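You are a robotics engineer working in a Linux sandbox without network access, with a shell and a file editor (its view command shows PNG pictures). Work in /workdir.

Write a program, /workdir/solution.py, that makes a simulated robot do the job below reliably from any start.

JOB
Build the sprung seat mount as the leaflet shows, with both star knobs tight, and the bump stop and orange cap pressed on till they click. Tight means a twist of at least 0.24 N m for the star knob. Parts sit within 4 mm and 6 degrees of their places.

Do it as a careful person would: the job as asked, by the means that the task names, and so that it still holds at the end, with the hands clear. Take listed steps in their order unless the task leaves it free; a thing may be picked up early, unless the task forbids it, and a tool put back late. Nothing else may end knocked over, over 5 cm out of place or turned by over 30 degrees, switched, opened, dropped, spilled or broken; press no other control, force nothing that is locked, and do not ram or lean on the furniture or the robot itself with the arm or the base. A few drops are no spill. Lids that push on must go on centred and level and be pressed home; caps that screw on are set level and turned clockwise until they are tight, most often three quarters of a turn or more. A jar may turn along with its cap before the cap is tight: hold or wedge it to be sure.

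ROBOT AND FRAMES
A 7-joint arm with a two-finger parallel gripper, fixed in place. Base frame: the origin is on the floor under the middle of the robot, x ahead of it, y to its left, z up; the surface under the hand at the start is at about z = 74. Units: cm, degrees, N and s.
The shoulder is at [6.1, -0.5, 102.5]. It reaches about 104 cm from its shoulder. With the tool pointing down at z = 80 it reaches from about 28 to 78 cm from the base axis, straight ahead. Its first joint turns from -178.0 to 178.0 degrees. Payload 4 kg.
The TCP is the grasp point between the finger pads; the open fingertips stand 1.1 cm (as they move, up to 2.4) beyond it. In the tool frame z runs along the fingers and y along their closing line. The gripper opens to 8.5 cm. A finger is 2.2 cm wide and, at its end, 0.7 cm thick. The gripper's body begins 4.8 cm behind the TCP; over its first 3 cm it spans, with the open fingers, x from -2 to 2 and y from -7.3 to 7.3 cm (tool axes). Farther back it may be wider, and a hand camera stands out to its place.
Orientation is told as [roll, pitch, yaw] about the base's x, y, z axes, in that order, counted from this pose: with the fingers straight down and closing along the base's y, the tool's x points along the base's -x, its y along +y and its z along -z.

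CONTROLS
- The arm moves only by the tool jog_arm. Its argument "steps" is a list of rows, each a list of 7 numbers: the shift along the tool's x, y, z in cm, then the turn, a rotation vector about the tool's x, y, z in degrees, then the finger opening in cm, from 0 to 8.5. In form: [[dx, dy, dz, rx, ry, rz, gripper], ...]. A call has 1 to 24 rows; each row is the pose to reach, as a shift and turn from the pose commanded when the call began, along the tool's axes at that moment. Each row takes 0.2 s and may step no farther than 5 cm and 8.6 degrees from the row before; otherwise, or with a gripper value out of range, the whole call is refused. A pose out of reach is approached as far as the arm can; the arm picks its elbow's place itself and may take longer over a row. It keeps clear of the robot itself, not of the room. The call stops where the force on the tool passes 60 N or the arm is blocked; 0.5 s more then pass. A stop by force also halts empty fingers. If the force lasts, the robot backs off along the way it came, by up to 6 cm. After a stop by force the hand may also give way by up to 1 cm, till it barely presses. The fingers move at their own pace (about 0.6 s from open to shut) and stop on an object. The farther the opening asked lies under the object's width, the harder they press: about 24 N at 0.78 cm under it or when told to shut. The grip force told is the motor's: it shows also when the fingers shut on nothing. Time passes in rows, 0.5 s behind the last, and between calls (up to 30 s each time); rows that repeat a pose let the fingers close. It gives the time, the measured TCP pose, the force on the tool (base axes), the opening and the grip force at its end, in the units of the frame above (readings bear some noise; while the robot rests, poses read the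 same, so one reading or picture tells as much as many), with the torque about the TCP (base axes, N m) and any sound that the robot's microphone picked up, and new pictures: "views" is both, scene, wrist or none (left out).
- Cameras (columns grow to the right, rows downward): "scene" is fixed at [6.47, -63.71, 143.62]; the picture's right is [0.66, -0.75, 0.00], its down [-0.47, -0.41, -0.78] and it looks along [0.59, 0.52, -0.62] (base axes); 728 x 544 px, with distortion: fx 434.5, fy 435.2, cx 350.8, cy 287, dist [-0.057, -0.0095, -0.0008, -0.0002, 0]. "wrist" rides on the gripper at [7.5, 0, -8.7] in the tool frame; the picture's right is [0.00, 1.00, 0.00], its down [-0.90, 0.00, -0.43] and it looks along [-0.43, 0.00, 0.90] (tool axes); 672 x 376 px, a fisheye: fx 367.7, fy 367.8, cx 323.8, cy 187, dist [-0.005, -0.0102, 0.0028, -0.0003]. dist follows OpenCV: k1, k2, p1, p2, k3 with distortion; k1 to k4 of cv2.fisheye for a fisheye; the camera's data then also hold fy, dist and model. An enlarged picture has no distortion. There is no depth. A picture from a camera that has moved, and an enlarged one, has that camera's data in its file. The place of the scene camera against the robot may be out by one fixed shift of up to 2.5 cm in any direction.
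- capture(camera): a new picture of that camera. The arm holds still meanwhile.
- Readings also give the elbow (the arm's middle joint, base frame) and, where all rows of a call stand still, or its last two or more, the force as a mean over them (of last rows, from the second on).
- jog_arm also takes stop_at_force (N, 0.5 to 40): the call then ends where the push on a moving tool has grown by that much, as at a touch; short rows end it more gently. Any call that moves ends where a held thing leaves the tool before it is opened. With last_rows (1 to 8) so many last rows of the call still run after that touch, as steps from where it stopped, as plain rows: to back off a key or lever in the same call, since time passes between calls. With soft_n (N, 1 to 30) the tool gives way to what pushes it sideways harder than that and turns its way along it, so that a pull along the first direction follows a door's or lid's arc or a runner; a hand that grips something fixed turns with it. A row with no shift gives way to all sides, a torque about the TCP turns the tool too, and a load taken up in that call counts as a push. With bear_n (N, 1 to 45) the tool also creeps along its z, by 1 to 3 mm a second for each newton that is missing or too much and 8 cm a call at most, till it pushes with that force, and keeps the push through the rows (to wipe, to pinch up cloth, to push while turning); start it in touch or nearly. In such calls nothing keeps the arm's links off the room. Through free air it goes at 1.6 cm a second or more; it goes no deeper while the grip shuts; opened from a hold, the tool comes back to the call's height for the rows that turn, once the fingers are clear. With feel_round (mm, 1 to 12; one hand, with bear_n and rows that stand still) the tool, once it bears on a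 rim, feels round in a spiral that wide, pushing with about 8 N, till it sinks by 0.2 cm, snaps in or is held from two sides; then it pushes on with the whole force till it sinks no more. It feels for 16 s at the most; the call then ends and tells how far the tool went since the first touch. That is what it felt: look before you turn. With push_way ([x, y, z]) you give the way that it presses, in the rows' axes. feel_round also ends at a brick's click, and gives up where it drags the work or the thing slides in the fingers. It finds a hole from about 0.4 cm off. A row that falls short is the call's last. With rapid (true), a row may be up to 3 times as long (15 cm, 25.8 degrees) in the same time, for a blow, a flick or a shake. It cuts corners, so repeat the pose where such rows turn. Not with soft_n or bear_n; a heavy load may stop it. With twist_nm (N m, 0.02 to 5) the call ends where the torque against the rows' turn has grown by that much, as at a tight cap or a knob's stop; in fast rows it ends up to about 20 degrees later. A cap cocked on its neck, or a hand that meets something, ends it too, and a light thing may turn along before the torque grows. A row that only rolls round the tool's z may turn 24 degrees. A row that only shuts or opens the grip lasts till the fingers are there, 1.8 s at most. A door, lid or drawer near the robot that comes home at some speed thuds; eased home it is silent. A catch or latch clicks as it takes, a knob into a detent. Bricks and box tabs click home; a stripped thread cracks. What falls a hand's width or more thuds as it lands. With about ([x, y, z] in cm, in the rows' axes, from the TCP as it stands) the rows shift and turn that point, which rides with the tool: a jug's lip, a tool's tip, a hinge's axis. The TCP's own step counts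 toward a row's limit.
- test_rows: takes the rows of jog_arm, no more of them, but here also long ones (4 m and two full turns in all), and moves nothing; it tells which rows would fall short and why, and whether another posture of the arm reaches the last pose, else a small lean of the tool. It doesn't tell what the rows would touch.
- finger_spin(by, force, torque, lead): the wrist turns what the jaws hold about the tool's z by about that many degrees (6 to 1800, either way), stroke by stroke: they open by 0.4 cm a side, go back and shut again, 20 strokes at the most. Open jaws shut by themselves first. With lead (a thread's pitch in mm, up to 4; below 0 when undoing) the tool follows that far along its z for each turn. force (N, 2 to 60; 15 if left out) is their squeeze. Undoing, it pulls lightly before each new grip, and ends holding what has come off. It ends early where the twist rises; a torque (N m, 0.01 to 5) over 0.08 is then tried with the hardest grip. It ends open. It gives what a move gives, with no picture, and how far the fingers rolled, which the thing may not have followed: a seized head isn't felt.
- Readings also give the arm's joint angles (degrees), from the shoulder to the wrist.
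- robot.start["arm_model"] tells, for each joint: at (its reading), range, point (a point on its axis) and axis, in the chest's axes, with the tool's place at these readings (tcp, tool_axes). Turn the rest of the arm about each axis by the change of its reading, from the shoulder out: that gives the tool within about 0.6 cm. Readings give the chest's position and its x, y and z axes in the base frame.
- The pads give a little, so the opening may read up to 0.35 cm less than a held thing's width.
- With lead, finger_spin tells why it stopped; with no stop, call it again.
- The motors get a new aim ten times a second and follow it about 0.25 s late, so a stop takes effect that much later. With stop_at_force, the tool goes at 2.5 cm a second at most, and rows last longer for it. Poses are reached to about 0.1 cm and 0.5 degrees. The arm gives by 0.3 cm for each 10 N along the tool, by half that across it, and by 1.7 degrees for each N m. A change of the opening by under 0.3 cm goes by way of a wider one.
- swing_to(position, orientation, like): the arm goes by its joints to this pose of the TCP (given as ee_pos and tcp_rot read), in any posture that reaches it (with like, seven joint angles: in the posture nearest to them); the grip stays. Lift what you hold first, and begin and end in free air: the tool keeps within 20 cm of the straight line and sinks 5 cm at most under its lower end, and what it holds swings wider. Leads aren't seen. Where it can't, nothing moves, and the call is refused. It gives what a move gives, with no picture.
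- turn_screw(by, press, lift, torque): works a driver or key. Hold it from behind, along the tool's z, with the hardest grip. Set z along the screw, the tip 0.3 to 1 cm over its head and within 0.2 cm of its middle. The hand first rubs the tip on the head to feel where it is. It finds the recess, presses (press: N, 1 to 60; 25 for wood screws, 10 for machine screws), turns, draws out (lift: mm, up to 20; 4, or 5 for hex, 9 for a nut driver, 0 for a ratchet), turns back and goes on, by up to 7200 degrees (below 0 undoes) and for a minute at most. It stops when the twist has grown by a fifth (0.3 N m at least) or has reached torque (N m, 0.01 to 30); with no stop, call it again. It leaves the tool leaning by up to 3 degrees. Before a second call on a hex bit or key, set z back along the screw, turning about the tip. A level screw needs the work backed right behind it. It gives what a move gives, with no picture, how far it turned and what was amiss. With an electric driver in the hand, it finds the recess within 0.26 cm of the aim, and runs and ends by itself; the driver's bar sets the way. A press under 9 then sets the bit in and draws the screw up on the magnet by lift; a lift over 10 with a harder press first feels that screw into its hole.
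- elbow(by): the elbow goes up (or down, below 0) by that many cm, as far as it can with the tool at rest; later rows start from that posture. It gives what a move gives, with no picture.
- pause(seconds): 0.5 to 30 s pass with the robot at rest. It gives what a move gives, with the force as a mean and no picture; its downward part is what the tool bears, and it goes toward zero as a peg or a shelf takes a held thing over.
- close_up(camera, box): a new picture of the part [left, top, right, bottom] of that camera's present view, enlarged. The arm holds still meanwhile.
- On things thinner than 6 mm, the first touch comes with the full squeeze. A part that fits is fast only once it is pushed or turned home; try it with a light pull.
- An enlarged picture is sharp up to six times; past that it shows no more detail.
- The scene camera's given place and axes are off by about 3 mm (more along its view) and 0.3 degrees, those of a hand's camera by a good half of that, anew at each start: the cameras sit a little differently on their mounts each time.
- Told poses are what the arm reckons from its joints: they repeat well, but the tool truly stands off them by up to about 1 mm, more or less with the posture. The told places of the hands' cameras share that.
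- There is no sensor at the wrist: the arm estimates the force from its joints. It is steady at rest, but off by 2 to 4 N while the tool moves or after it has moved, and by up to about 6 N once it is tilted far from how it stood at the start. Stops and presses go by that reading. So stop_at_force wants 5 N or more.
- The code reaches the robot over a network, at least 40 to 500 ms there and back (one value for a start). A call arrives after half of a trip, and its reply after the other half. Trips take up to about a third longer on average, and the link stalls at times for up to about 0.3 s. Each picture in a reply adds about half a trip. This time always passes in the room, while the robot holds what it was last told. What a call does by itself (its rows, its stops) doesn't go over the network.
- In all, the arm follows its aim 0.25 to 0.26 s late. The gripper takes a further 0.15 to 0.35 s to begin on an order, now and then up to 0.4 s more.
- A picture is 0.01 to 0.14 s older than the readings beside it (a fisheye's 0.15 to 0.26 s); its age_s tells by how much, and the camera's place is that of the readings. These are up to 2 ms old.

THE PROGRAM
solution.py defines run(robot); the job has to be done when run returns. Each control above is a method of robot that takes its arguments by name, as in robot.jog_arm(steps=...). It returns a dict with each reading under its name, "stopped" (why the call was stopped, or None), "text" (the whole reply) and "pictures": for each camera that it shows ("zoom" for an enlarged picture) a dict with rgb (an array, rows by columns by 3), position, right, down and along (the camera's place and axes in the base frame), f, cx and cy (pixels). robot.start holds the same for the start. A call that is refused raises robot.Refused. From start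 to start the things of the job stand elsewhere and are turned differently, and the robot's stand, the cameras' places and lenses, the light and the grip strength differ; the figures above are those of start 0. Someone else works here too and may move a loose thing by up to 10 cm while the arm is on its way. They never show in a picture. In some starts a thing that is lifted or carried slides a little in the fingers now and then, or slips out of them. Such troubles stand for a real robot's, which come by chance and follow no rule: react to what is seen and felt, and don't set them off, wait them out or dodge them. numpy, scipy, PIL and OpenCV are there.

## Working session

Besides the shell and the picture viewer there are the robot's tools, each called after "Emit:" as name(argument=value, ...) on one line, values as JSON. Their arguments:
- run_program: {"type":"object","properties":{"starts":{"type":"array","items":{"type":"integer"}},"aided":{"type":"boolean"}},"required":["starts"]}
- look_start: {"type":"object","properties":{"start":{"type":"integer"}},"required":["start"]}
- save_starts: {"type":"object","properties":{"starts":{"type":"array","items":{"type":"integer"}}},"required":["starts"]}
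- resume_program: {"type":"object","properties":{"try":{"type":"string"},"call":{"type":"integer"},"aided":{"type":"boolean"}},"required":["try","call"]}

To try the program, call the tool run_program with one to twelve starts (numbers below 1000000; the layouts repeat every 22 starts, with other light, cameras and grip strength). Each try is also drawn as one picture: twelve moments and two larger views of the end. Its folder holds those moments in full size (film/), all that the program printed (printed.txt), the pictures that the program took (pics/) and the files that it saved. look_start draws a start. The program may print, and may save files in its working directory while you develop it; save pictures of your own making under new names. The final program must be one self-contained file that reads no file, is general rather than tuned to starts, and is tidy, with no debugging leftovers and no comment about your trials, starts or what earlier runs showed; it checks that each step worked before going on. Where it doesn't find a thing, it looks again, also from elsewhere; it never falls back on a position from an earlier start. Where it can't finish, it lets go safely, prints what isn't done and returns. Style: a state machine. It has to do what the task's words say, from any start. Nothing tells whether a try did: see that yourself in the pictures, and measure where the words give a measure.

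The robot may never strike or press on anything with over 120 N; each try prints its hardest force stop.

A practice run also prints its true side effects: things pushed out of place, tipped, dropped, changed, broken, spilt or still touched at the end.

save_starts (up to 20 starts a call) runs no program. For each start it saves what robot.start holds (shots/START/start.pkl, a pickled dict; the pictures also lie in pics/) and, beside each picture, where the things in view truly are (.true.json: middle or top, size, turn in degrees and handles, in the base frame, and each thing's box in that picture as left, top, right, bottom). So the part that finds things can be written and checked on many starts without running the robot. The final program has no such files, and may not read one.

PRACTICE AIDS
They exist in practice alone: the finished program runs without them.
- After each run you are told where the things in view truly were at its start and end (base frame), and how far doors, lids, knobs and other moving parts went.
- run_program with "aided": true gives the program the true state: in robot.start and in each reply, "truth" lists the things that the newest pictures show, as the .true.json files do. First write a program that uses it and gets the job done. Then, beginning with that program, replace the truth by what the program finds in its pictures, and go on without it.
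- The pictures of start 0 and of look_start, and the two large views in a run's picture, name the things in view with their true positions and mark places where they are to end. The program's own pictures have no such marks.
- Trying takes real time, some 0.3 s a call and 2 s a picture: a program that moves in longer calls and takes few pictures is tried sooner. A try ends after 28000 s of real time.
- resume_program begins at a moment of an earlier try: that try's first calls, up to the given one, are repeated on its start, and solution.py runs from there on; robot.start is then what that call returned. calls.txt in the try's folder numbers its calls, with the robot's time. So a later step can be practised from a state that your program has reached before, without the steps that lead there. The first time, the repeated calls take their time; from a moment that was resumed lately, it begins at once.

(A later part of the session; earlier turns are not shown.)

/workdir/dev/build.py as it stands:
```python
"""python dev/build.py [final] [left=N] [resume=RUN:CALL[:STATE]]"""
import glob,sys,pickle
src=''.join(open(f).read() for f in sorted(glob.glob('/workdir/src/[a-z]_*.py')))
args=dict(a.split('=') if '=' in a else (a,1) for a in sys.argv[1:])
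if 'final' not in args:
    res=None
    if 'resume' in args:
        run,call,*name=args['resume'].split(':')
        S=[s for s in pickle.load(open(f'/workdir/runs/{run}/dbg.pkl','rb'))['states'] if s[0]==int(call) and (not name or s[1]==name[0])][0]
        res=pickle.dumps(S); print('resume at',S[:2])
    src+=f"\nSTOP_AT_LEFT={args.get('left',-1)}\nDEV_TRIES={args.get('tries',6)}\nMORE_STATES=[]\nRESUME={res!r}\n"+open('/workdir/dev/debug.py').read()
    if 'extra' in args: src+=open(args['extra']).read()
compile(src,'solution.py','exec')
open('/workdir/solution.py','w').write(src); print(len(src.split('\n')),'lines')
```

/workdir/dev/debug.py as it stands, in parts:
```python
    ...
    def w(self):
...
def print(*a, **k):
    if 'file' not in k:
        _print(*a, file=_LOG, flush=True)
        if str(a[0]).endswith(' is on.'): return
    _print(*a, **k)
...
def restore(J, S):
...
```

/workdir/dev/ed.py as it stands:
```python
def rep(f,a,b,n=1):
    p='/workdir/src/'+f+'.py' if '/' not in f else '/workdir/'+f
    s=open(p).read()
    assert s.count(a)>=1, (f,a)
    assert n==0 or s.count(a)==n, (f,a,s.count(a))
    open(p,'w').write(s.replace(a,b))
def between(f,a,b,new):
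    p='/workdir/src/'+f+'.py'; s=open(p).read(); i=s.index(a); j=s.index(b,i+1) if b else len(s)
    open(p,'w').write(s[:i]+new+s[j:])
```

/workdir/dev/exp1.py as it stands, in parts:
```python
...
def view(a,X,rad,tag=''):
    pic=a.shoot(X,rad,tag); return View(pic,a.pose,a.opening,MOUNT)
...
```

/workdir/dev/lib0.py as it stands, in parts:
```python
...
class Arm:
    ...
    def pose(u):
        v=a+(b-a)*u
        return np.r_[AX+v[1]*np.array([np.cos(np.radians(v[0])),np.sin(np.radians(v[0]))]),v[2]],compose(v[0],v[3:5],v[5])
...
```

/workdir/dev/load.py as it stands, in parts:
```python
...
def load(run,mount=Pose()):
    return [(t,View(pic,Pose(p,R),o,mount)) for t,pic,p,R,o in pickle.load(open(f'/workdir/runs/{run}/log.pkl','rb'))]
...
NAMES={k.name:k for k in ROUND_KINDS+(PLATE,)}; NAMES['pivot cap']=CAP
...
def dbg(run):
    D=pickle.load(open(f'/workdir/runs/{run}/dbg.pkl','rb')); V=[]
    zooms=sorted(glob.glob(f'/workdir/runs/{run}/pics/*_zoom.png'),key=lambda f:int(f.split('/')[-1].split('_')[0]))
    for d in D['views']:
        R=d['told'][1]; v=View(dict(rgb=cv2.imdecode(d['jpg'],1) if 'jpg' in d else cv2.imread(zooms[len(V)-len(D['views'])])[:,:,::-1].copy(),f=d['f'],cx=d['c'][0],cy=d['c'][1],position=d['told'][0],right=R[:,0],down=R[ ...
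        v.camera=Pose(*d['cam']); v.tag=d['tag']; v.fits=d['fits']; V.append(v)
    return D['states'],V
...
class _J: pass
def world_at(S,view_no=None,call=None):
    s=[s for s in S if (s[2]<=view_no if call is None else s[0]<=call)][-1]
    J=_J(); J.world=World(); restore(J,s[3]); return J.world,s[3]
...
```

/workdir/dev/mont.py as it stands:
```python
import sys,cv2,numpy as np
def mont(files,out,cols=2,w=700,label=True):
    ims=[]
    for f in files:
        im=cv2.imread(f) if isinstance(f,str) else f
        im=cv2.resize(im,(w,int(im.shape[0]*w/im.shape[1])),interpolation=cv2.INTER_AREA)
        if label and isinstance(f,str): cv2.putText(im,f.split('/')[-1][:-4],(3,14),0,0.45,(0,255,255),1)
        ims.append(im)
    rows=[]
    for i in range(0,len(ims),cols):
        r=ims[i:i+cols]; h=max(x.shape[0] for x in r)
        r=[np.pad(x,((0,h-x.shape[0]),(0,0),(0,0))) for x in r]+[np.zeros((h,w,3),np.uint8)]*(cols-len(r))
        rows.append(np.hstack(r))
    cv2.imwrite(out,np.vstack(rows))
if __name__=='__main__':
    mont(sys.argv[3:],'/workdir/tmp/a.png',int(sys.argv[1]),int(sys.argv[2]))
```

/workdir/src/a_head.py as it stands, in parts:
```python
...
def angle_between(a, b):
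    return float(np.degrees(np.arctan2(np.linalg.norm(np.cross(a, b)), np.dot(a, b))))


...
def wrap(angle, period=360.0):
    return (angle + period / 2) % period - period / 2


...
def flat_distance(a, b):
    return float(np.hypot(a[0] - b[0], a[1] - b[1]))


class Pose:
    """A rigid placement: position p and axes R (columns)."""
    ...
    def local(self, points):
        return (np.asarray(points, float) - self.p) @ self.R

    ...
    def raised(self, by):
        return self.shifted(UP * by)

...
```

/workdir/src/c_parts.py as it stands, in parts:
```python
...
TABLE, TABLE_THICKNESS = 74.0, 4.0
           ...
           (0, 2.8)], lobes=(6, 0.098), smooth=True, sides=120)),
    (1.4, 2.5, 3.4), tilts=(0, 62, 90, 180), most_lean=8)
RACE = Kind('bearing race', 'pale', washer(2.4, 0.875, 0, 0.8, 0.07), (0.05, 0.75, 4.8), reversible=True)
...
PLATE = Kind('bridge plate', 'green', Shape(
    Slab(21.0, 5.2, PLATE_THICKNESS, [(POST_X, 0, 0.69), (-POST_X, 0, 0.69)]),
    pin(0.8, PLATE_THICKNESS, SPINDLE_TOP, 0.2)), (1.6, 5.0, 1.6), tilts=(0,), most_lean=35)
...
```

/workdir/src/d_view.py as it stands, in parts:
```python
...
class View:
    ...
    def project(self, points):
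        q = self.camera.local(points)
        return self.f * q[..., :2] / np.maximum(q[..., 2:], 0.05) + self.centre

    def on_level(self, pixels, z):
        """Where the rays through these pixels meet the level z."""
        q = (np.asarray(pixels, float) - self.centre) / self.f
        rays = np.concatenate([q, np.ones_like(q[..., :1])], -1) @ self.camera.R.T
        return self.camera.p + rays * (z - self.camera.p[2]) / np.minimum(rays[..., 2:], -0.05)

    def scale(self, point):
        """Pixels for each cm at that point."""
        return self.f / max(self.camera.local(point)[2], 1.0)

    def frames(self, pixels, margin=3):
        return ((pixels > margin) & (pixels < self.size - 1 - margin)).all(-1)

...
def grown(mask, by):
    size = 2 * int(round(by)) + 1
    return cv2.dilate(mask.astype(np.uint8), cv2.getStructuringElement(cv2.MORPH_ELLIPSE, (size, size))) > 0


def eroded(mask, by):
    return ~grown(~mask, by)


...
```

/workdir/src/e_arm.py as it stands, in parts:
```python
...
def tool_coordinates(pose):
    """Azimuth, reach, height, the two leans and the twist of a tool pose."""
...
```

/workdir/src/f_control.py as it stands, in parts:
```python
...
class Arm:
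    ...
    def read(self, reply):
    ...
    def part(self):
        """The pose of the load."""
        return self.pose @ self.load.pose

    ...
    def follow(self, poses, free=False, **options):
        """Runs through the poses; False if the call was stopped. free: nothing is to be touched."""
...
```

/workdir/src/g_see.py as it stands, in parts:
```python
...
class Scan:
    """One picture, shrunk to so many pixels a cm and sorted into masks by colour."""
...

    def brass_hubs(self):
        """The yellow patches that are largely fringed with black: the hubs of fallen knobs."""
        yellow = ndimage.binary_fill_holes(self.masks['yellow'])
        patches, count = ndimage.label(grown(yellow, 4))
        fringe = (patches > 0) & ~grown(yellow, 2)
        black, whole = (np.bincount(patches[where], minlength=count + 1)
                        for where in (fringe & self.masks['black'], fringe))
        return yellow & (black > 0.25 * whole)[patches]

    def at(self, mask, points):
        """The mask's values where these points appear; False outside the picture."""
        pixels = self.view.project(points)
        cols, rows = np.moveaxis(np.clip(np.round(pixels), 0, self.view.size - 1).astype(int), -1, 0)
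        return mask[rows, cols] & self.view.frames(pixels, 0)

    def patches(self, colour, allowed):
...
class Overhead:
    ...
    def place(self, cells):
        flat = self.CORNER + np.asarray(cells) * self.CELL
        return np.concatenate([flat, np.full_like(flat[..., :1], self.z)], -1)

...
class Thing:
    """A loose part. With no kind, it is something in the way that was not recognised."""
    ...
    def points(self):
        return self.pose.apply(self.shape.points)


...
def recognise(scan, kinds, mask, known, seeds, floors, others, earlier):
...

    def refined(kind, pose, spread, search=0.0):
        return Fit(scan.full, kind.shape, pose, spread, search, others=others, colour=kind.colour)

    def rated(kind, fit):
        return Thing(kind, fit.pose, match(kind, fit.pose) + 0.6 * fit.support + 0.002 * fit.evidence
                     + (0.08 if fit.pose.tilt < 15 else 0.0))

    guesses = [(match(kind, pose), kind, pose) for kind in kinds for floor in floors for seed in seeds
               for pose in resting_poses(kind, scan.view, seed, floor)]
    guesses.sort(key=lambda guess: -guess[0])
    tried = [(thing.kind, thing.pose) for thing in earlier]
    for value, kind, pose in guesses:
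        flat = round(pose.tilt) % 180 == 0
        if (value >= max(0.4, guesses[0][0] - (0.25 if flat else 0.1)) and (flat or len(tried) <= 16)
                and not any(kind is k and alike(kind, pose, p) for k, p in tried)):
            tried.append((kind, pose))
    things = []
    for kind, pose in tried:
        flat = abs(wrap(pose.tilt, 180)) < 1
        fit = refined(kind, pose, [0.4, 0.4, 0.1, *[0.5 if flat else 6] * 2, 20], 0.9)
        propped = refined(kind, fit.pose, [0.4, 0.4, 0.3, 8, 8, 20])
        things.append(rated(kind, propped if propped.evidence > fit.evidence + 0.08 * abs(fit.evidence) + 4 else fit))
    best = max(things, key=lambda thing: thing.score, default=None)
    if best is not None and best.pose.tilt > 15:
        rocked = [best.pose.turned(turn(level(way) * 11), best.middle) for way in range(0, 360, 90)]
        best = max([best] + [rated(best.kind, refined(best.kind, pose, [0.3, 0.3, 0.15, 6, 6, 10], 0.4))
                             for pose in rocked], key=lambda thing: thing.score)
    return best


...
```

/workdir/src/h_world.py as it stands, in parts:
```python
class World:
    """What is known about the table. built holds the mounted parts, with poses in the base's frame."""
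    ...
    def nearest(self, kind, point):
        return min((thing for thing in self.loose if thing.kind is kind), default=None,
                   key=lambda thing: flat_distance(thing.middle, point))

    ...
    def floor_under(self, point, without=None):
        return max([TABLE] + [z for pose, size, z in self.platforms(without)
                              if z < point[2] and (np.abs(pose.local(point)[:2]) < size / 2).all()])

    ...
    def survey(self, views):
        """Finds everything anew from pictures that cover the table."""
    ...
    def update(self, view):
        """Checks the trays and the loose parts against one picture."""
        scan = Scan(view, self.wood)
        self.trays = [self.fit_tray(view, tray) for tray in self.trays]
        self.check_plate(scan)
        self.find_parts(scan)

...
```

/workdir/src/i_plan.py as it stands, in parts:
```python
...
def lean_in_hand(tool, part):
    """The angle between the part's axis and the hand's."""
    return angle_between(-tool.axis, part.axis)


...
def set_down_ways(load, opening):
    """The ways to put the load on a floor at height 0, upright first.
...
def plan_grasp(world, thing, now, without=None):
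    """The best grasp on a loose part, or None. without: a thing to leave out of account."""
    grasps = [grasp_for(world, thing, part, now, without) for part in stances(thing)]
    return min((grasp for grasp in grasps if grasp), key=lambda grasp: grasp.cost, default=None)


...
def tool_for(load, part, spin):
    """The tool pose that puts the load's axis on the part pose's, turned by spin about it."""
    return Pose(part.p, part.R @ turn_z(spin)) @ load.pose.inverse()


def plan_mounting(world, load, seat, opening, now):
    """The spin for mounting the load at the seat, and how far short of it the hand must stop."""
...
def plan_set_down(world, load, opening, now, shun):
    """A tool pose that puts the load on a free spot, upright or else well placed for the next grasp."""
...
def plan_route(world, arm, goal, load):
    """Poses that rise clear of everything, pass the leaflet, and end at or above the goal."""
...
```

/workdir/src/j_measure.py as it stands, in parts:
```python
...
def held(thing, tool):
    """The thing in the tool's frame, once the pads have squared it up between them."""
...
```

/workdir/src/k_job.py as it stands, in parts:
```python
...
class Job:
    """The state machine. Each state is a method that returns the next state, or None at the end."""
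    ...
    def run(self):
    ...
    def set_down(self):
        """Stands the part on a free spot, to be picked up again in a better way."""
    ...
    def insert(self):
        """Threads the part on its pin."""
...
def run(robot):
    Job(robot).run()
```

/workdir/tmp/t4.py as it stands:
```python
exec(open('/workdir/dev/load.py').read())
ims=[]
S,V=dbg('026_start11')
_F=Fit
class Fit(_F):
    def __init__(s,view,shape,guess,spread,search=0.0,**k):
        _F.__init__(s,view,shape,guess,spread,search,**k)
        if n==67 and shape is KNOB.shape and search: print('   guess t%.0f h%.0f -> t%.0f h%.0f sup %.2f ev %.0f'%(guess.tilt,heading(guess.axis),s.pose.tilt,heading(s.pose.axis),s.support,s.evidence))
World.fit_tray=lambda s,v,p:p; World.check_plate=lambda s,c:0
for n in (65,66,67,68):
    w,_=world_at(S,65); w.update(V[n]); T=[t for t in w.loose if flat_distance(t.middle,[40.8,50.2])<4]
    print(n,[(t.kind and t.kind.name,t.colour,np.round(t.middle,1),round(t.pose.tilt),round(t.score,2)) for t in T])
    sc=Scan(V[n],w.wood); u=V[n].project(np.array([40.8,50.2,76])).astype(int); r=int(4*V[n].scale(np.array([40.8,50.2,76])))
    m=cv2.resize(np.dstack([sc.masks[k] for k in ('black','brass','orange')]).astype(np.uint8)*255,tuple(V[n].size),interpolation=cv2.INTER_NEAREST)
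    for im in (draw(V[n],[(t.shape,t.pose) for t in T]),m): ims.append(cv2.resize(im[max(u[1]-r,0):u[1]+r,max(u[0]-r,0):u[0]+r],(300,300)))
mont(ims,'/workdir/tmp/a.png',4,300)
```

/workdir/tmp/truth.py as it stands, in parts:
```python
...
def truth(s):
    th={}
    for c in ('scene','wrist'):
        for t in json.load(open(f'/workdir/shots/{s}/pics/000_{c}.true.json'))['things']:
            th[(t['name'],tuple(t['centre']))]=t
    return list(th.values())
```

View /workdir/tmp/a.png

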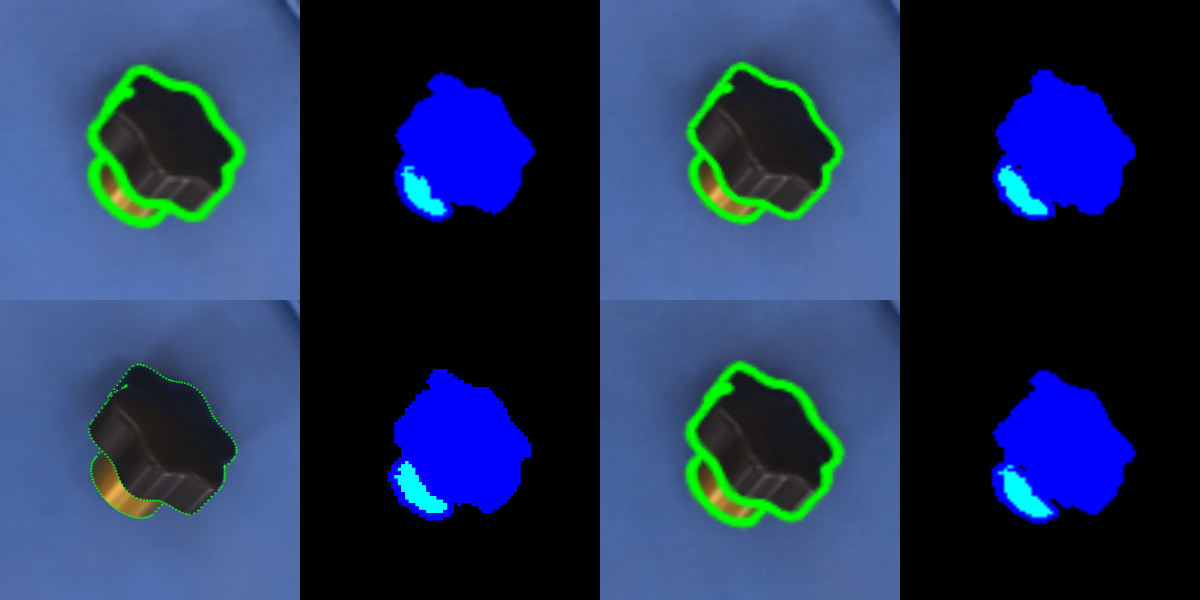

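```bash
cd /workdir && sed -i 's/tilts=(0, 62, 90, 180)/tilts=(0, 64, 90, 180)/' src/c_parts.py && cat tmp/truth.py; nproc; cat > dev/regress.py <<'EOF'
"""Replays the survey and the close looks of stored runs; prints what differs from the truth or from the run."""
exec(open('/workdir/dev/load.py').read())
from multiprocessing import Pool
sys.path.insert(0,'/workdir/tmp'); from truth import truth
def one(run):
    cv2.setNumThreads(1); S,V=dbg(run); out=[]; w=World(); t0=time.process_time()
    w.survey([v for v in V[:8] if v.tag.endswith('survey')]); T=truth(int(run.split('start')[1])%22); cpu=time.process_time()-t0
    used=set()
    for name,p in T:
        k=NAMES.get(name)
        if k is None: continue
        t=w.nearest(k,p)
        if t is None or flat_distance(t.middle,p)>1.5: out.append(f'MISS {name}')
        else:
            used.add(id(t))
            if t.pose.tilt>25: out.append(f'TILT {name} {t.pose.tilt:.0f}')
    out+=[f'extra {t.kind.name if t.kind else "?"+t.colour} {t.score:.2f}' for t in w.loose if id(t) not in used]
    for a,b in zip(S,S[1:]):
        if a[1]=='find' and b[1]=='approach':
            J=_J(); J.world=w=World(); restore(J,a[3])
            for n in range(a[2],b[2]): w.update(V[n])
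            name,(p,R)=b[3]['thing']; k=NAMES[name]; t=w.nearest(k,p)
            if t is None or np.linalg.norm(t.pose.p-p)>0.35 or angle_between(t.pose.axis,R[:,2])>6: out.append(f'FIND#{a[0]} {name} {t and (np.round(t.pose.p-p,1),round(t.pose.tilt),round(Pose(p,R).tilt))}')
    return f'{run} cpu {cpu:.0f} '+'; '.join(out)
if __name__=='__main__':
    runs=[r.split('/')[-1] for pat in sys.argv[1:] for r in sorted(glob.glob(f'/workdir/runs/{pat}_*'))]
    with Pool(4) as P:
        for r in P.imap(one,runs): print(r,flush=True)
EOF
```

```text
import json, numpy as np
def truth(s):
    th={}
    for c in ('scene','wrist'):
        for t in json.load(open(f'/workdir/shots/{s}/pics/000_{c}.true.json'))['things']:
            th[(t['name'],tuple(t['centre']))]=t
    return list(th.values())
2
```

```bash
cd /workdir && ls shots | tr '\n' ' '; sed -i "s/for name,p in T:/for name,p in [(t['name'],np.array(t['centre'])) for t in T]:/; s/Pool(4)/Pool(2)/" dev/regress.py && time python dev/regress.py 023 024 027 2>&1 | tail -30
```

```text
0 1 10 11 12 13 14 15 16 17 18 19 2 3 4 5 6 7 8 9 023_start0 cpu 21 extra orange cap 1.67
023_start1 cpu 23 MISS ball cage; extra orange cap 1.63; FIND#95 coil spring (array([-0. , -0. , -0.4]), 1, 0)
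023_start15 cpu 21 MISS rebound buffer; extra orange cap 1.72; extra star knob 1.45; FIND#265 star knob (array([-0.2,  0.3, -0.2]), 7, 0)
023_start2 cpu 24 MISS ball cage; extra orange cap 1.69
023_start3 cpu 17 extra orange cap 1.65
023_start7 cpu 29 MISS ball cage; extra orange cap 1.69; extra rebound buffer 1.42; FIND#96 coil spring (array([ 0. , -0. , -0.6]), 1, 0); FIND#307 star knob (array([-0.3, -0.2, -0.2]), 9, 0)
024_start10 cpu 27 extra orange cap 1.76; FIND#142 guide bush (array([ 0.2,  0.1, -0. ]), 9, 0)
024_start12 cpu 25 TILT spring seat 176; MISS ball cage; extra orange cap 1.72; extra rebound buffer 1.41
024_start17 cpu 17 extra orange cap 1.74; FIND#261 star knob (array([-0.3,  0.3, -0.2]), 9, 0); FIND#298 star knob (array([-0.4,  0.1, -0.2]), 8, 0)
024_start4 cpu 20 extra orange cap 1.72
024_start6 cpu 23 extra orange cap 1.75; FIND#93 coil spring (array([-0. ,  0. , -0.4]), 1, 0); FIND#314 star knob (array([-0. ,  0.3, -0.2]), 7, 0)
024_start8 cpu 14 MISS star knob; extra orange cap 1.58; extra ?black 0.00; FIND#145 guide bush (array([0.2, 0.2, 0.3]), 8, 0)
024_start9 cpu 12 extra orange cap 1.74; FIND#335 bearing race (array([-0.1, -0.1,  0. ]), 9, 0)
027_start27 cpu 13 extra orange cap 1.54
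027_start33 cpu 12 extra orange cap 1.76
027_start35 cpu 14 MISS bump stop; extra orange cap 1.70; extra star knob 1.23
027_start36 cpu 14 extra orange cap 1.71
027_start38 cpu 12 MISS ball cage; extra orange cap 1.71; extra star knob 1.40
027_start40 cpu 16 extra orange cap 1.58
027_start41 cpu 12 MISS ball cage; extra orange cap 1.72; extra rebound buffer 1.42
real	8m20.611s
user	15m20.680s
sys	0m11.086s
```

```bash
cd /workdir && cat > tmp/t5.py <<'EOF'
exec(open('/workdir/dev/load.py').read())
ims=[]
for run,name in (('023_start15','rebound buffer'),('027_start38','ball cage'),('024_start8','star knob'),('027_start35','bump stop'),('023_start1','ball cage'),('023_start2','ball cage')):
    S,V=dbg(run); sys.path.insert(0,'/workdir/tmp'); from truth import truth
    P=[np.array(t['centre']) for t in truth(int(run.split('start')[1])%22) if t['name']==name]; w,_=world_at(S,7)
    print(run,[(t.kind and t.kind.name,round(t.score,2)) for t in w.loose if min(flat_distance(t.middle,p) for p in P)<2])
    w2=World(); w2.survey(V[:6]); p=max(P,key=lambda p:flat_distance(w2.nearest(NAMES[name],p).middle,p) if w2.nearest(NAMES[name],p) else 99)
    print('   now',p,[(t.kind and t.kind.name,round(t.score,2)) for t in w2.loose if flat_distance(t.middle,p)<2])
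    vs=sorted([v for v in V[:6] if v.frames(v.project(p),20)],key=lambda v:-v.scale(p))[:2]
    for v in (vs*2)[:2]:
        sc=Scan(v,w.wood); u=v.project(p).astype(int); r=int(5*v.scale(p))
        m=cv2.resize(np.dstack([sc.masks[k] for k in ('black','brass','yellow')]).astype(np.uint8)*255,tuple(v.size),interpolation=cv2.INTER_NEAREST)
        for im in (v.rgb[:,:,::-1],m): ims.append(cv2.resize(im[max(u[1]-r,0):u[1]+r,max(u[0]-r,0):u[0]+r],(190,190)))
mont(ims,'/workdir/tmp/a.png',8,190)
EOF
python tmp/t5.py
```

```text
023_start15 [('rebound buffer', 1.68), ('rebound buffer', 1.41)]
   now [ 25.8 -27.8  74.7] [('star knob', 1.45)]
027_start38 [('ball cage', 1.39)]
   now [ 39.2 -45.1  74.8] [('star knob', 1.4)]
024_start8 [('star knob', 1.24), (None, 0.0)]
   now [56.4 14.3 75.4] [(None, 0.0)]
027_start35 [('bump stop', 1.23)]
   now [56.4 49.6 76. ] [('star knob', 1.23)]
023_start1 []
   now [61.5  7.2 74.8] []
023_start2 []
   now [62.8  2.  74.8] []
```

View /workdir/tmp/a.png

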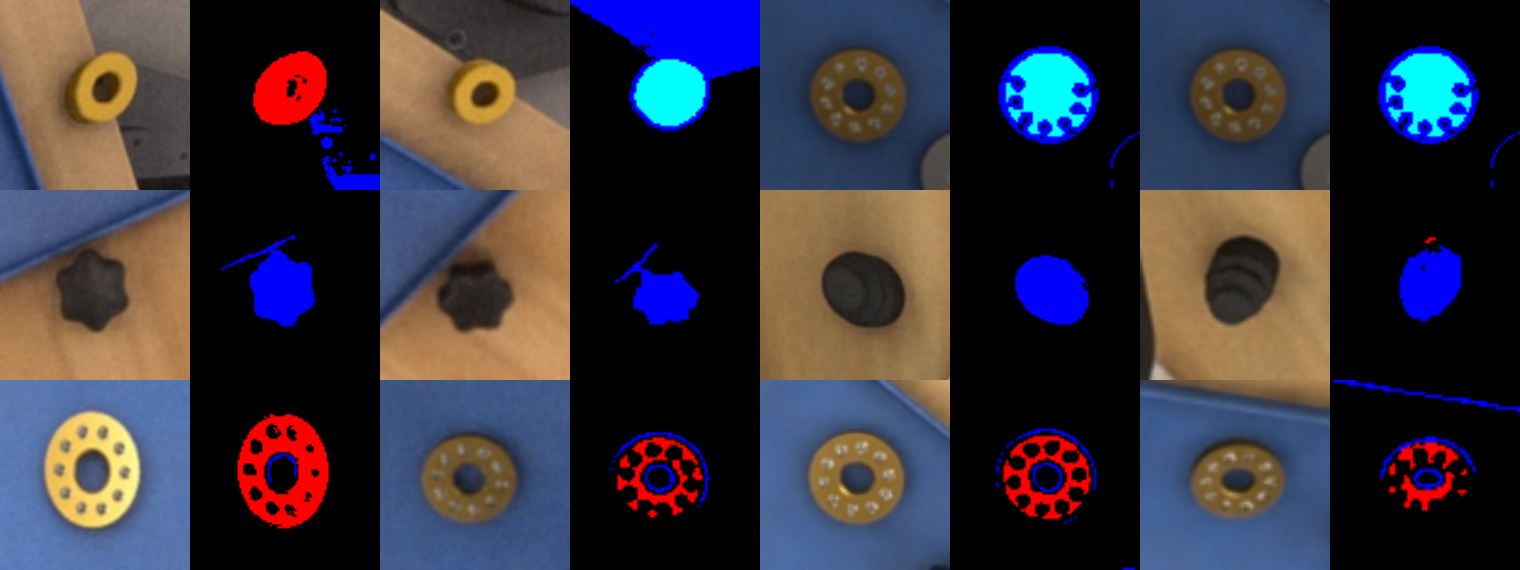

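```bash
cd /workdir && cat > tmp/e1.py <<'EOF'
exec(open('/workdir/dev/ed.py').read())
between('g_see','    def brass_hubs(','    def at(self','''    def brass_hubs(self):
        """The small yellow patches that are largely fringed with solid black: the hubs of fallen knobs."""
        yellow = ndimage.binary_fill_holes(self.masks['yellow'])
        black, hubs = grown(eroded(self.masks['black'], 2), 2), np.zeros_like(yellow)
        patches, _ = ndimage.label(grown(yellow, 4))
        fringes = ~grown(yellow, 2)
        for number, crop in enumerate(ndimage.find_objects(patches), 1):
            patch = patches[crop] == number
            scale = self.view.scale(self.view.on_level([crop[1].start, crop[0].start], TABLE + 1.5))
            if (0.2 < yellow[crop][patch].sum() / scale ** 2 < 5.5
                    and black[crop][patch & fringes[crop]].mean() > 0.25):
                hubs[crop] |= patch & yellow[crop]
        return hubs

''')
rep('g_see','''    tried = [(thing.kind, thing.pose) for thing in earlier]
''','''    tried = []
''')
rep('g_see','''    things = []
    for kind, pose in tried:
        flat = abs(wrap(pose.tilt, 180)) < 1
        fit = refined(kind, pose, [0.4, 0.4, 0.1, *[0.5 if flat else 6] * 2, 20], 0.9)
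        propped = refined(kind, fit.pose, [0.4, 0.4, 0.3, 8, 8, 20])
        things.append(rated(kind, propped if propped.evidence > fit.evidence + 0.08 * abs(fit.evidence) + 4 else fit))
    best = max(things, key=lambda thing: thing.score, default=None)
''','''    best = max((settled(kind, pose) for kind, pose in tried), key=lambda thing: thing.score, default=None)
    for thing in (settled(old.kind, old.pose) for old in earlier):
        if best is None or thing.score > best.score + 0.1:
            best = thing
''')
rep('g_see','''    guesses = [(match''','''    def settled(kind, pose):
        flat = abs(wrap(pose.tilt, 180)) < 1
        fit = refined(kind, pose, [0.4, 0.4, 0.1, *[0.5 if flat else 6] * 2, 20], 0.9)
        propped = refined(kind, fit.pose, [0.4, 0.4, 0.3, 8, 8, 20])
        return rated(kind, propped if propped.evidence > fit.evidence + 0.08 * abs(fit.evidence) + 4 else fit)

    guesses = [(match''')
rep('g_see','''        best = max([best] + [rated(best.kind, refined(best.kind, pose, [0.3, 0.3, 0.15, 6, 6, 10], 0.4))
                             for pose in rocked], key=lambda thing: thing.score)
''','''        best = max([best] + [rated(best.kind, refined(best.kind, pose, [0.3, 0.3, 0.15, 6, 6, 10], 0.4))
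                             for pose in rocked], key=lambda thing: thing.score)
''')
EOF
python tmp/e1.py; python tmp/t4.py | grep -v guess; cat > tmp/t6.py <<'EOF'
exec(open('/workdir/dev/load.py').read())
S,V=dbg('028_start28')
for n in (185,186,187,188):
    w,_=world_at(S,183); w.update(V[n]); print(n,[(t.kind and t.kind.name,t.colour,np.round(t.middle,1),round(t.pose.tilt),round(t.score,2)) for t in w.loose if flat_distance(t.middle,[69,1])<6])
# regrasp look-ahead
for run,call in (('028_start24',79),('028_start26',156),('028_start25',238),('028_start24',323)):
    S,V=dbg(run); s=[s for s in S if s[0]==call and s[1]=='set_down'][0]; J=_J(); J.world=w=World(); restore(J,s[3]); D=s[3]
    load=Thing(NAMES[D['load'][0]],Pose(*D['load'][1])); now=Pose(*D['aim']); op=load.kind.girth[2]
    print(run,load.kind.name)
    for k in range(4):
        t0=time.process_time(); lean=lean_in_hand(Pose(),load.pose)
        print('  held at %.0f'%lean,[(t,round(d,2)) for t,_,d in set_down_ways(load,op)])
        if lean<=load.kind.most_lean: break
        tool=plan_set_down(w,load,op,now,[(w.base.p,15.)]); part=tool@load.pose; th=Thing(load.kind,part); th.pose=part.raised(w.floor_under(th.middle)-th.points[:,2].min())
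        g=plan_grasp(w,th,tool); print('  set',tool_coordinates(tool),'tilt %.0f'%part.tilt,'grasp',tool_coordinates(g.tool),'cost %.1f cpu %.1f'%(g.cost,time.process_time()-t0))
        load=held(Thing(load.kind,g.part),g.tool); now=g.tool; op=g.width
EOF
python tmp/t6.py
```

```text
65 [('star knob', 'black', array([40.7, 50.1, 75.9]), 65, 1.63)]
66 [('star knob', 'black', array([40.7, 50.1, 75.7]), 64, 1.7)]
67 [('star knob', 'black', array([40.7, 50.1, 75.9]), 65, 1.62)]
68 [('star knob', 'black', array([40.7, 50.1, 75.8]), 65, 1.66)]
185 [('rebound buffer', 'yellow', array([70.4,  1.5, 75.5]), 103, 1.27), ('star knob', 'black', array([68.9,  1.3, 75.4]), 5, 1.28)]
186 [('star knob', 'black', array([69.6,  1.5, 75.4]), 178, 1.98)]
187 [('star knob', 'black', array([69.6,  1.5, 75.4]), 178, 1.96)]
188 [('star knob', 'black', array([69.7,  1.6, 75.2]), 178, 1.79)]
028_start24 spring seat
  held at 125 [(90, 0.0), (180, 0.0)]
  set [ 18.617  42.215  77.336 -35.02    5.164  81.612] tilt 90 grasp [ 15.668  41.978  77.289  41.835  -3.718 -95.078] cost 3.1 cpu 1.2
  held at 48 [(0, np.float64(1.24)), (90, 0.0)]
028_start26 bump stop
  held at 149 [(90, np.float64(0.35)), (180, 0.0)]
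  set [ 66.781  51.663  77.061  26.325 -53.175  26.338] tilt 90 grasp [ 67.84   53.693  77.934 -15.912  32.293  26.231] cost 7.4 cpu 0.8
  held at 54 [(0, np.float64(0.01)), (90, 0.0)]
  set [ 51.287  52.397  76.768  20.912 -49.787  22.784] tilt 0 grasp [52.    54.    77.159  0.    -0.    18.   ] cost 0.0 cpu 0.3
  held at 0 [(0, 0.0)]
028_start25 guide bush
  held at 144 [(180, 0.0)]
  set [ 59.928  49.411  77.012   0.176 -35.855  -0.066] tilt 180 grasp [ 60.733  48.927  76.632 -27.712 -46.347 -30.877] cost 21.7 cpu 7.2
  held at 126 [(90, 0.0), (180, np.float64(0.02))]
  set [ 61.564  50.019  78.146 -35.987   0.983  88.436] tilt 90 grasp [ 58.651  50.014  77.69   41.988   0.989 -88.651] cost 3.1 cpu 0.8
  held at 48 [(0, np.float64(0.24)), (90, 0.0)]
028_start24 coil spring
  held at 74 [(90, 0.0)]
  set [ 63.314  55.251  77.347   3.862 -15.723  13.801] tilt 90 grasp [ 63.283  55.022  76.939  12.807 -52.459  13.719] cost 2.0 cpu 3.2
  held at 36 [(0, 0.0), (90, 0.0)]
```

```bash
cd /workdir && cat > dev/sabotage3.py <<'EOF'

# ---- DEV: parts are let fall from carrying height, picked up again and put aside
_rng = np.random.default_rng()
_all_steps = leaflet_steps
SAB_ORDER = [('orange cap', 3), ('star knob', 3), ('seat flange', 2), ('bridge plate', 4)]
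def leaflet_steps():
    first = {}
    for s in _all_steps(): first.setdefault(s.kind.name, s)
    for n, k in SAB_ORDER: first[n].drops = k
    return [first[n] for n, _ in SAB_ORDER]
def _sab_carry(self):
    arm, step, world = self.arm, self.step, self.world
    lean = lean_in_hand(Pose(), arm.load.pose)
    plan = plan_mounting(world, arm.load, self.place(step.z), arm.opening, arm.aim)
    if lean > arm.load.kind.most_lean + 4 or plan is None: return self.set_down
    if not hasattr(step, 'twins'): step.twins = [t.middle for t in world.loose if t.kind is step.kind]
    if not step.drops:
        print(f'#{_CALLS[0]} HELD {step.kind.name} lean {lean:.0f}')
        if step.kind is PLATE: return self.give_up
        self.set_down(); self.steps.pop(0); self.last_seen = None
        return self.choose
    step.drops -= 1; step.tries = 0
    way = plan_route(world, arm, tool_for(arm.load, self.place(step.mouth + 1.0), plan[0]), arm.load) or [arm.aim]
    k = int(_rng.integers(max(1, int(len(way) * 0.8))))
    if k > 2: arm.follow(way[:k - 2], free=True)
    print(f'#{_CALLS[0]} DROP {arm.load.kind.name} at base', np.round(world.base.local((way[k] @ arm.load.pose).p), 1))
    arm.load = None; arm.grip = min(arm.opening + 0.6, 8.5)
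    arm.follow(way[max(k - 2, 0):k + 1] + [way[k]] * 2)
    return self.after_loss
Job.carry = _sab_carry
_cands = Job.candidates
Job.candidates = lambda self: [t for t in _cands(self) if all(flat_distance(t.middle, q) > 2.5 for q in getattr(self.step, 'twins', []))]
World.nearest = lambda self, kind, point: min((t for t in self.loose if t.kind is kind and (kind is not _JOB[0].step.kind or all(flat_distance(t.middle, q) > 2.5 for q in getattr(_JOB[0].step, 'twins', [])))), default=None, key=lambda t: flat_distance(t.middle, point))
_choose = Job.choose
def _sab_choose(self):
    if self.steps and self.step.tries >= 6:
        print(f'#{_CALLS[0]} FAILED', self.step.kind.name); self.steps.pop(0); self.searches = None
    return _choose(self)
Job.choose = _sab_choose
EOF
python dev/build.py tries=12 extra=dev/sabotage3.py
```

```text
2462 lines
```

Emit:
run_program(starts=[29,30,31,32,34])

```text
start 29: the program ran to its end; ended at 653 s after 316 calls; force stops 0; side effects: sm bridge was dropped, not set down; sm flange was dropped, not set down; picture: runs/029_start29/film.png
truly, at the start (base frame, cm): mount base middle [57.2, 33.9, 80.1], turned -42.0 degrees; spring seat middle [31.2, 39.3, 75.3], turned -42.0 degrees; coil spring middle [59.9, 69.9, 77.5], turned 91.0 degrees; guide bush middle [36.4, 58.7, 75.3], turned 25.0 degrees; rebound buffer middle [95.2, 4.8, 74.7], turned -162.0 degrees; spring seat middle [33.7, 49.5, 75.3], turned 0.0 degrees; coil spring middle [14.9, 58.6, 77.5], turned -31.0 degrees; guide bush middle [48.2, 53.9, 75.3], turned -70.0 degrees; rebound buffer middle [68.2, 37.2, 74.7], turned -105.0 degrees; bridge plate middle [44.2, 23.5, 78.0], turned -43.0 degrees; bearing race middle [64.9, 15.4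, 74.8], turned -46.0 degrees; ball cage middle [68.2, 2.1, 74.8], turned 37.0 degrees; seat flange middle [81.0, 18.9, 75.4], turned 92.0 degrees; star knob middle [55.5, 14.2, 75.4], turned 54.0 degrees; star knob middle [62.9, -2.7, 75.4], turned 26.0 degrees; bump stop middle [61.3, 43.7, 76.0], turned -34.0 degrees
truly, at the end (base frame, cm): mount base middle [57.2, 33.9, 80.1], turned -42.0 degrees; spring seat middle [31.2, 39.3, 75.3], turned -42.0 degrees; coil spring middle [59.9, 69.9, 77.5], turned 91.0 degrees; guide bush middle [36.4, 58.7, 75.3], turned 25.0 degrees; spring seat middle [33.7, 49.5, 75.3], turned 0.0 degrees; coil spring middle [14.9, 58.6, 77.5], turned -31.0 degrees; guide bush middle [48.2, 53.9, 75.3], turned -70.0 degrees; rebound buffer middle [68.2, 37.2, 74.7], turned -105.0 degrees; bridge plate middle [54.6, 31.3, 77.4], turned -42.0 degrees; seat flange middle [24.7, 46.4, 75.4], turned 126.0 degrees; star knob middle [47.1, 14.0, 75.7], turned 50.0 degrees; bump stop middle [61.3, 43.7, 76.0], turned -34.0 degrees; pivot cap middle [63.5, 8.1, 75.2], turned -173.0 degrees; kitting tray middle [32.5, 51.0, 74.7], turned -42.0 degrees
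#35 DROP orange cap at base [-20.7   7.9  15. ]
#54 DROP orange cap at base [-11.4   3.2  15. ]
#73 DROP orange cap at base [-8.7  1.6 15. ]
#91 set_down orange cap
#108 HELD orange cap lean 0
#108 set_down orange cap
#126 DROP star knob at base [-5.1  8.5 14.3]
#132 search star knob
#146 survey star knob
#162 search star knob
#179 search star knob
#183 FAILED star knob
#196 DROP seat flange at base [-7.2 -2.6 15.2]
#214 DROP seat flange at base [-3.6 -1.6 15.2]
#232 HELD seat flange lean 24
#232 set_down seat flange
#249 DROP bridge plate at base [ 1.8 12.4 14.4]
#267 DROP bridge plate at base [ 0.4  3.4 14.3]
#273 search bridge plate
#279 survey bridge plate
#293 search bridge plate
#299 survey bridge plate
#315 FAILED bridge plate
The seat mount is built.
calls 316 pics 102 t 653 real 1011 cpu 184 MB 399

start 30: the program ran to its end; ended at 772 s after 381 calls; force stops 0; side effects: sm flange was dropped, not set down; sm bridge was dropped, not set down; picture: runs/029_start30/film.png
truly, at the start (base frame, cm): mount base middle [51.9, 32.7, 80.1], turned -177.0 degrees; spring seat middle [33.6, 39.7, 75.3], turned -111.0 degrees; coil spring middle [10.1, 42.6, 77.9], turned -48.0 degrees; guide bush middle [20.3, 26.6, 75.1], turned 141.0 degrees; rebound buffer middle [60.6, -3.4, 75.1], turned -104.0 degrees; spring seat middle [18.4, 66.4, 74.9], turned 62.0 degrees; coil spring middle [20.6, 49.5, 77.9], turned 173.0 degrees; guide bush middle [40.5, 68.4, 74.9], turned -86.0 degrees; rebound buffer middle [63.9, -9.1, 75.1], turned 137.0 degrees; bridge plate middle [31.6, 16.3, 77.4], turned -57.0 degrees; bearing race middle [57.7, -11.6, 74.4], turned 155.0 degrees; ball cage middle [88.2, -0.7, 74.4], turned 21.0 degrees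; seat flange middle [71.3, 6.2, 75.4], turned 40.0 degrees; star knob middle [88.5, 9.4, 75.4], turned 57.0 degrees; star knob middle [56.4, 14.3, 75.4], turned -57.0 degrees; bump stop middle [35.7, 51.8, 76.4], turned 42.0 degrees
truly, at the end (base frame, cm): mount base middle [51.9, 32.7, 80.1], turned -177.0 degrees; spring seat middle [33.6, 39.7, 75.3], turned -111.0 degrees; coil spring middle [10.1, 42.6, 77.9], turned -48.0 degrees; guide bush middle [20.3, 26.6, 75.1], turned 141.0 degrees; rebound buffer middle [60.6, -3.4, 75.1], turned -104.0 degrees; spring seat middle [18.4, 66.4, 74.9], turned 62.0 degrees; coil spring middle [20.6, 49.5, 77.9], turned 173.0 degrees; guide bush middle [40.5, 68.4, 74.9], turned -86.0 degrees; rebound buffer middle [63.9, -9.1, 75.1], turned 137.0 degrees; bridge plate middle [45.6, 28.0, 77.4], turned -25.0 degrees; bearing race middle [57.7, -11.6, 74.4], turned 155.0 degrees; ball cage middle [88.2, -0.7, 74.4], turned 21.0 degrees; seat flange middle [71.4, 9.2, 75.4], turned 48.0 degrees; star knob middle [88.5, 9.4, 75.4], turned 57.0 degrees; star knob middle [59.8, 3.7, 75.8], turned -141.0 degrees; bump stop middle [35.7, 51.8, 76.4], turned 42.0 degrees
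#34 DROP orange cap at base [ 16.1 -43.7  14.5]
#40 search orange cap
#50 survey orange cap
#79 DROP orange cap at base [ 18.7 -41.3  14.4]
#97 DROP orange cap at base [ 15.3 -38.   14.2]
#115 HELD orange cap lean 0
#115 set_down orange cap
#133 DROP star knob at base [  4.7 -15.8  14.3]
#151 DROP star knob at base [  4.2 -16.7  14.3]
#169 set_down star knob
#187 set_down star knob
#205 DROP star knob at base [  8.2 -22.9  14.2]
#223 HELD star knob lean 1
#223 set_down star knob
#240 DROP seat flange at base [ 16.7 -23.3  14.4]
#259 DROP seat flange at base [ 8.  -8.2 15. ]
#277 HELD seat flange lean 0
#277 set_down seat flange
#294 DROP bridge plate at base [-17.6 -13.   15.9]
#313 DROP bridge plate at base [-8.5 -5.4 14.3]
#332 DROP bridge plate at base [-3.4 -2.3 14.5]
#338 search bridge plate
#344 survey bridge plate
#358 search bridge plate
#364 survey bridge plate
#380 FAILED bridge plate
The seat mount is built.
calls 381 pics 112 t 772 real 1121 cpu 151 MB 371

start 31: the program ran to its end; ended at 709 s after 394 calls; force stops 0; side effects: sm flange was dropped, not set down; sm bridge was dropped, not set down; picture: runs/029_start31/film.png
truly, at the start (base frame, cm): mount base middle [43.7, 36.8, 80.1], turned -49.0 degrees; spring seat middle [15.2, 51.7, 75.3], turned -143.0 degrees; coil spring middle [7.8, 45.3, 77.5], turned -165.0 degrees; guide bush middle [52.7, 44.7, 74.9], turned -23.0 degrees; rebound buffer middle [78.4, -3.7, 74.7], turned 66.0 degrees; spring seat middle [31.0, 63.3, 75.3], turned 39.0 degrees; coil spring middle [44.4, 56.3, 77.5], turned 164.0 degrees; guide bush middle [18.0, 72.1, 75.3], turned 180.0 degrees; rebound buffer middle [73.6, 2.4, 74.7], turned -77.0 degrees; bridge plate middle [32.9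, 26.4, 78.0], turned -28.0 degrees; bearing race middle [59.2, 8.4, 74.8], turned -122.0 degrees; ball cage middle [41.0, 18.8, 74.4], turned -136.0 degrees; seat flange middle [68.0, 23.5, 75.4], turned 123.0 degrees; star knob middle [79.0, 20.4, 75.8], turned 159.0 degrees; star knob middle [71.1, 12.7, 75.8], turned -69.0 degrees; bump stop middle [23.5, 40.4, 76.0], turned 37.0 degrees
truly, at the end (base frame, cm): mount base middle [43.7, 36.8, 80.1], turned -49.0 degrees; spring seat middle [15.2, 51.7, 75.3], turned -143.0 degrees; coil spring middle [7.8, 45.3, 77.5], turned -165.0 degrees; guide bush middle [52.7, 44.7, 74.9], turned -23.0 degrees; rebound buffer middle [78.4, -3.7, 74.7], turned 66.0 degrees; spring seat middle [31.0, 63.3, 75.3], turned 39.0 degrees; coil spring middle [36.6, 53.8, 77.5], turned 165.0 degrees; guide bush middle [18.0, 72.1, 75.3], turned 180.0 degrees; rebound buffer middle [73.6, 2.4, 74.7], turned -77.0 degrees; bridge plate middle [40.5, 33.6, 77.4], turned -41.0 degrees; bearing race middle [59.2, 8.4, 74.8], turned -122.0 degrees; ball cage middle [41.0, 18.8, 74.4], turned -136.0 degrees; seat flange middle [60.5, 19.8, 75.4], turned 130.0 degrees; star knob middle [79.0, 20.4, 75.8], turned 159.0 degrees; star knob middle [66.6, 12.7, 75.8], turned 180.0 degrees; bump stop middle [23.5, 40.4, 76.0], turned 37.0 degrees
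#34 DROP orange cap at base [-23.4  -2.2  14.3]
#53 DROP orange cap at base [-15.3  -2.7  14.7]
#72 DROP orange cap at base [-3.9 -1.2 15.3]
#90 HELD orange cap lean 12
#90 set_down orange cap
#108 DROP star knob at base [-29.7  -6.4  14.2]
#127 DROP star knob at base [-22.1  -7.4  14.2]
#146 DROP star knob at base [-0.8 -4.1 14.3]
#165 set_down star knob
#173 search star knob
#191 survey star knob
#219 set_down star knob
#224 FAILED star knob
#237 DROP seat flange at base [-9.9 -5.6 15. ]
#255 DROP seat flange at base [-20.5  -8.3  14.2]
#273 HELD seat flange lean 0
#273 set_down seat flange
#290 DROP bridge plate at base [-0.4  7.5 14.3]
#308 DROP bridge plate at base [-0.6  8.9 14.3]
#327 DROP bridge plate at base [-0.6  8.9 14.3]
#345 DROP bridge plate at base [-0.1  2.4 14.5]
#351 search bridge plate
#357 survey bridge plate
#371 search bridge plate
#377 survey bridge plate
#393 FAILED bridge plate
The seat mount is built.
calls 394 pics 118 t 709 real 1073 cpu 144 MB 385

start 32: the program ran to its end; ended at 656 s after 332 calls; force stops 0; side effects: sm flange was dropped, not set down; sm bridge was dropped, not set down; picture: runs/029_start32/film.png
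truly, at the start (base frame, cm): mount base middle [47.2, 45.2, 80.1], turned 96.0 degrees; spring seat middle [19.5, 36.3, 74.9], turned 151.0 degrees; coil spring middle [1.0, 70.4, 77.5], turned 93.0 degrees; guide bush middle [9.2, 45.2, 75.1], turned -27.0 degrees; rebound buffer middle [65.5, 10.8, 75.1], turned 114.0 degrees; spring seat middle [9.3, 58.1, 75.3], turned -19.0 degrees; coil spring middle [36.3, 75.0, 77.5], turned -86.0 degrees; guide bush middle [19.8, 75.2, 75.3], turned -63.0 degrees; rebound buffer middle [41.0, 26.8, 74.7], turned 13.0 degrees; bridge plate middle [29.2, 39.5, 78.0], turned 132.0 degrees; bearing race middle [50.8, 13.8, 74.8], turned -1.0 degrees; ball cage middle [70.3, 22.9, 74.8], turned -119.0 degrees; seat flange middle [62.2, 27.6, 75.4], turned -45.0 degrees; star knob middle [77.6, 20.5, 75.8], turned -50.0 degrees; star knob middle [73.8, 8.3, 75.4], turned 152.0 degrees; bump stop middle [25.4, 62.9, 76.4], turned 116.0 degrees
truly, at the end (base frame, cm): mount base middle [47.2, 45.2, 80.1], turned 96.0 degrees; spring seat middle [19.5, 36.3, 74.9], turned 151.0 degrees; coil spring middle [1.0, 70.4, 77.5], turned 93.0 degrees; guide bush middle [9.2, 45.2, 75.1], turned -27.0 degrees; rebound buffer middle [65.5, 10.8, 75.1], turned 114.0 degrees; spring seat middle [9.3, 58.1, 75.3], turned -19.0 degrees; coil spring middle [36.3, 75.0, 77.5], turned -86.0 degrees; guide bush middle [19.8, 75.2, 75.3], turned -63.0 degrees; rebound buffer middle [41.0, 26.8, 74.7], turned 13.0 degrees; bridge plate middle [42.7, 44.2, 77.4], turned 106.0 degrees; bearing race middle [50.8, 13.8, 74.8], turned -1.0 degrees; ball cage middle [70.3, 22.9, 74.8], turned -119.0 degrees; seat flange middle [71.3, -9.2, 75.0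], turned -12.0 degrees; star knob middle [72.3, 0.0, 75.7], turned 91.0 degrees; star knob middle [73.8, 8.3, 75.4], turned 152.0 degrees; bump stop middle [25.4, 62.9, 76.4], turned 116.0 degrees
#34 DROP orange cap at base [-37.4  -6.1  14.4]
#52 DROP orange cap at base [-24.   -6.9  14.7]
#71 DROP orange cap at base [-16.4  -6.2  15. ]
#89 HELD orange cap lean 0
#89 set_down orange cap
#107 DROP star knob at base [ 1.8 -7.5 14.3]
#125 set_down star knob
#142 set_down star knob
#149 search star knob
#165 survey star knob
#181 FAILED star knob
#194 DROP seat flange at base [-5.8 -5.1 15.1]
#212 DROP seat flange at base [-5.8 -5.4 14.9]
#230 HELD seat flange lean 12
#230 set_down seat flange
#247 DROP bridge plate at base [-0.8  7.7 14.3]
#265 DROP bridge plate at base [-0.2  3.3 14.3]
#283 DROP bridge plate at base [-0.3  2.8 14.5]
#289 search bridge plate
#295 survey bridge plate
#309 search bridge plate
#315 survey bridge plate
#331 FAILED bridge plate
The seat mount is built.
calls 332 pics 102 t 656 real 936 cpu 136 MB 398

start 34: the program ran to its end; ended at 792 s after 397 calls; force stops 0; side effects: sm flange was dropped, not set down; sm bridge was dropped, not set down; picture: runs/029_start34/film.png
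truly, at the start (base frame, cm): mount base middle [44.8, 28.8, 80.1], turned -51.0 degrees; spring seat middle [21.6, 49.2, 75.3], turned -129.0 degrees; coil spring middle [8.4, 50.5, 77.9], turned -95.0 degrees; guide bush middle [35.6, 62.7, 74.9], turned 139.0 degrees; rebound buffer middle [80.0, -1.5, 74.7], turned -57.0 degrees; spring seat middle [48.3, 43.2, 74.9], turned 24.0 degrees; coil spring middle [12.1, 41.2, 77.9], turned -43.0 degrees; guide bush middle [9.3, 63.3, 75.1], turned -170.0 degrees; rebound buffer middle [69.5, -1.6, 75.1], turned -177.0 degrees; bridge plate middle [40.5, 11.1, 78.0], turned 142.0 degrees; bearing race middle [58.6, 39.0, 74.4], turned 140.0 degrees; ball cage middle [61.2, 9.1, 74.8], turned -11.0 degrees; seat flange middle [70.4, 12.5, 75.4], turned -137.0 degrees; star knob middle [60.5, -13.5, 75.4], turned -19.0 degrees; star knob middle [86.9, 10.9, 75.4], turned -68.0 degrees; bump stop middle [19.3, 65.9, 76.4], turned 97.0 degrees
truly, at the end (base frame, cm): mount base middle [44.8, 28.8, 80.1], turned -51.0 degrees; spring seat middle [21.6, 49.2, 75.3], turned -129.0 degrees; coil spring middle [8.4, 50.5, 77.9], turned -95.0 degrees; guide bush middle [35.6, 62.7, 74.9], turned 139.0 degrees; rebound buffer middle [80.0, -1.5, 74.7], turned -57.0 degrees; spring seat middle [48.3, 43.2, 74.9], turned 24.0 degrees; coil spring middle [12.1, 41.2, 77.9], turned -43.0 degrees; guide bush middle [9.3, 63.3, 75.1], turned -170.0 degrees; rebound buffer middle [69.5, -1.6, 75.1], turned -177.0 degrees; bridge plate middle [45.3, 20.8, 77.7], turned 139.0 degrees; bearing race middle [58.6, 39.0, 74.4], turned 140.0 degrees; ball cage middle [61.2, 9.1, 74.8], turned -11.0 degrees; seat flange middle [71.5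, 9.2, 75.4], turned -157.0 degrees; star knob middle [36.8, 36.9, 76.5], turned 107.0 degrees; star knob middle [86.9, 10.9, 75.4], turned -68.0 degrees; bump stop middle [19.3, 65.9, 76.4], turned 97.0 degrees
#34 set_down orange cap
#51 DROP orange cap at base [-20.8   1.1  14.7]
#69 DROP orange cap at base [-25.    2.3  14.5]
#87 DROP orange cap at base [-20.    5.1  14.3]
#105 HELD orange cap lean 0
#105 set_down orange cap
#123 DROP star knob at base [-39.5  11.3  14.3]
#142 DROP star knob at base [-9.  -1.7 14.3]
#160 set_down star knob
#179 set_down star knob
#197 DROP star knob at base [12.1 -8.1 14.2]
#203 search star knob
#219 survey star knob
#235 search star knob
#249 survey star knob
#263 FAILED star knob
#275 DROP seat flange at base [-16.6  -7.7  14.8]
#293 DROP seat flange at base [-12.9  -7.   14.7]
#311 HELD seat flange lean 0
#311 set_down seat flange
#328 DROP bridge plate at base [-7.6  8.3 14.3]
#346 DROP bridge plate at base [-3.1  2.8 14.3]
#352 search bridge plate
#358 survey bridge plate
#374 search bridge plate
#380 survey bridge plate
#396 FAILED bridge plate
The seat mount is built.
calls 397 pics 123 t 792 real 1188 cpu 174 MB 392
```

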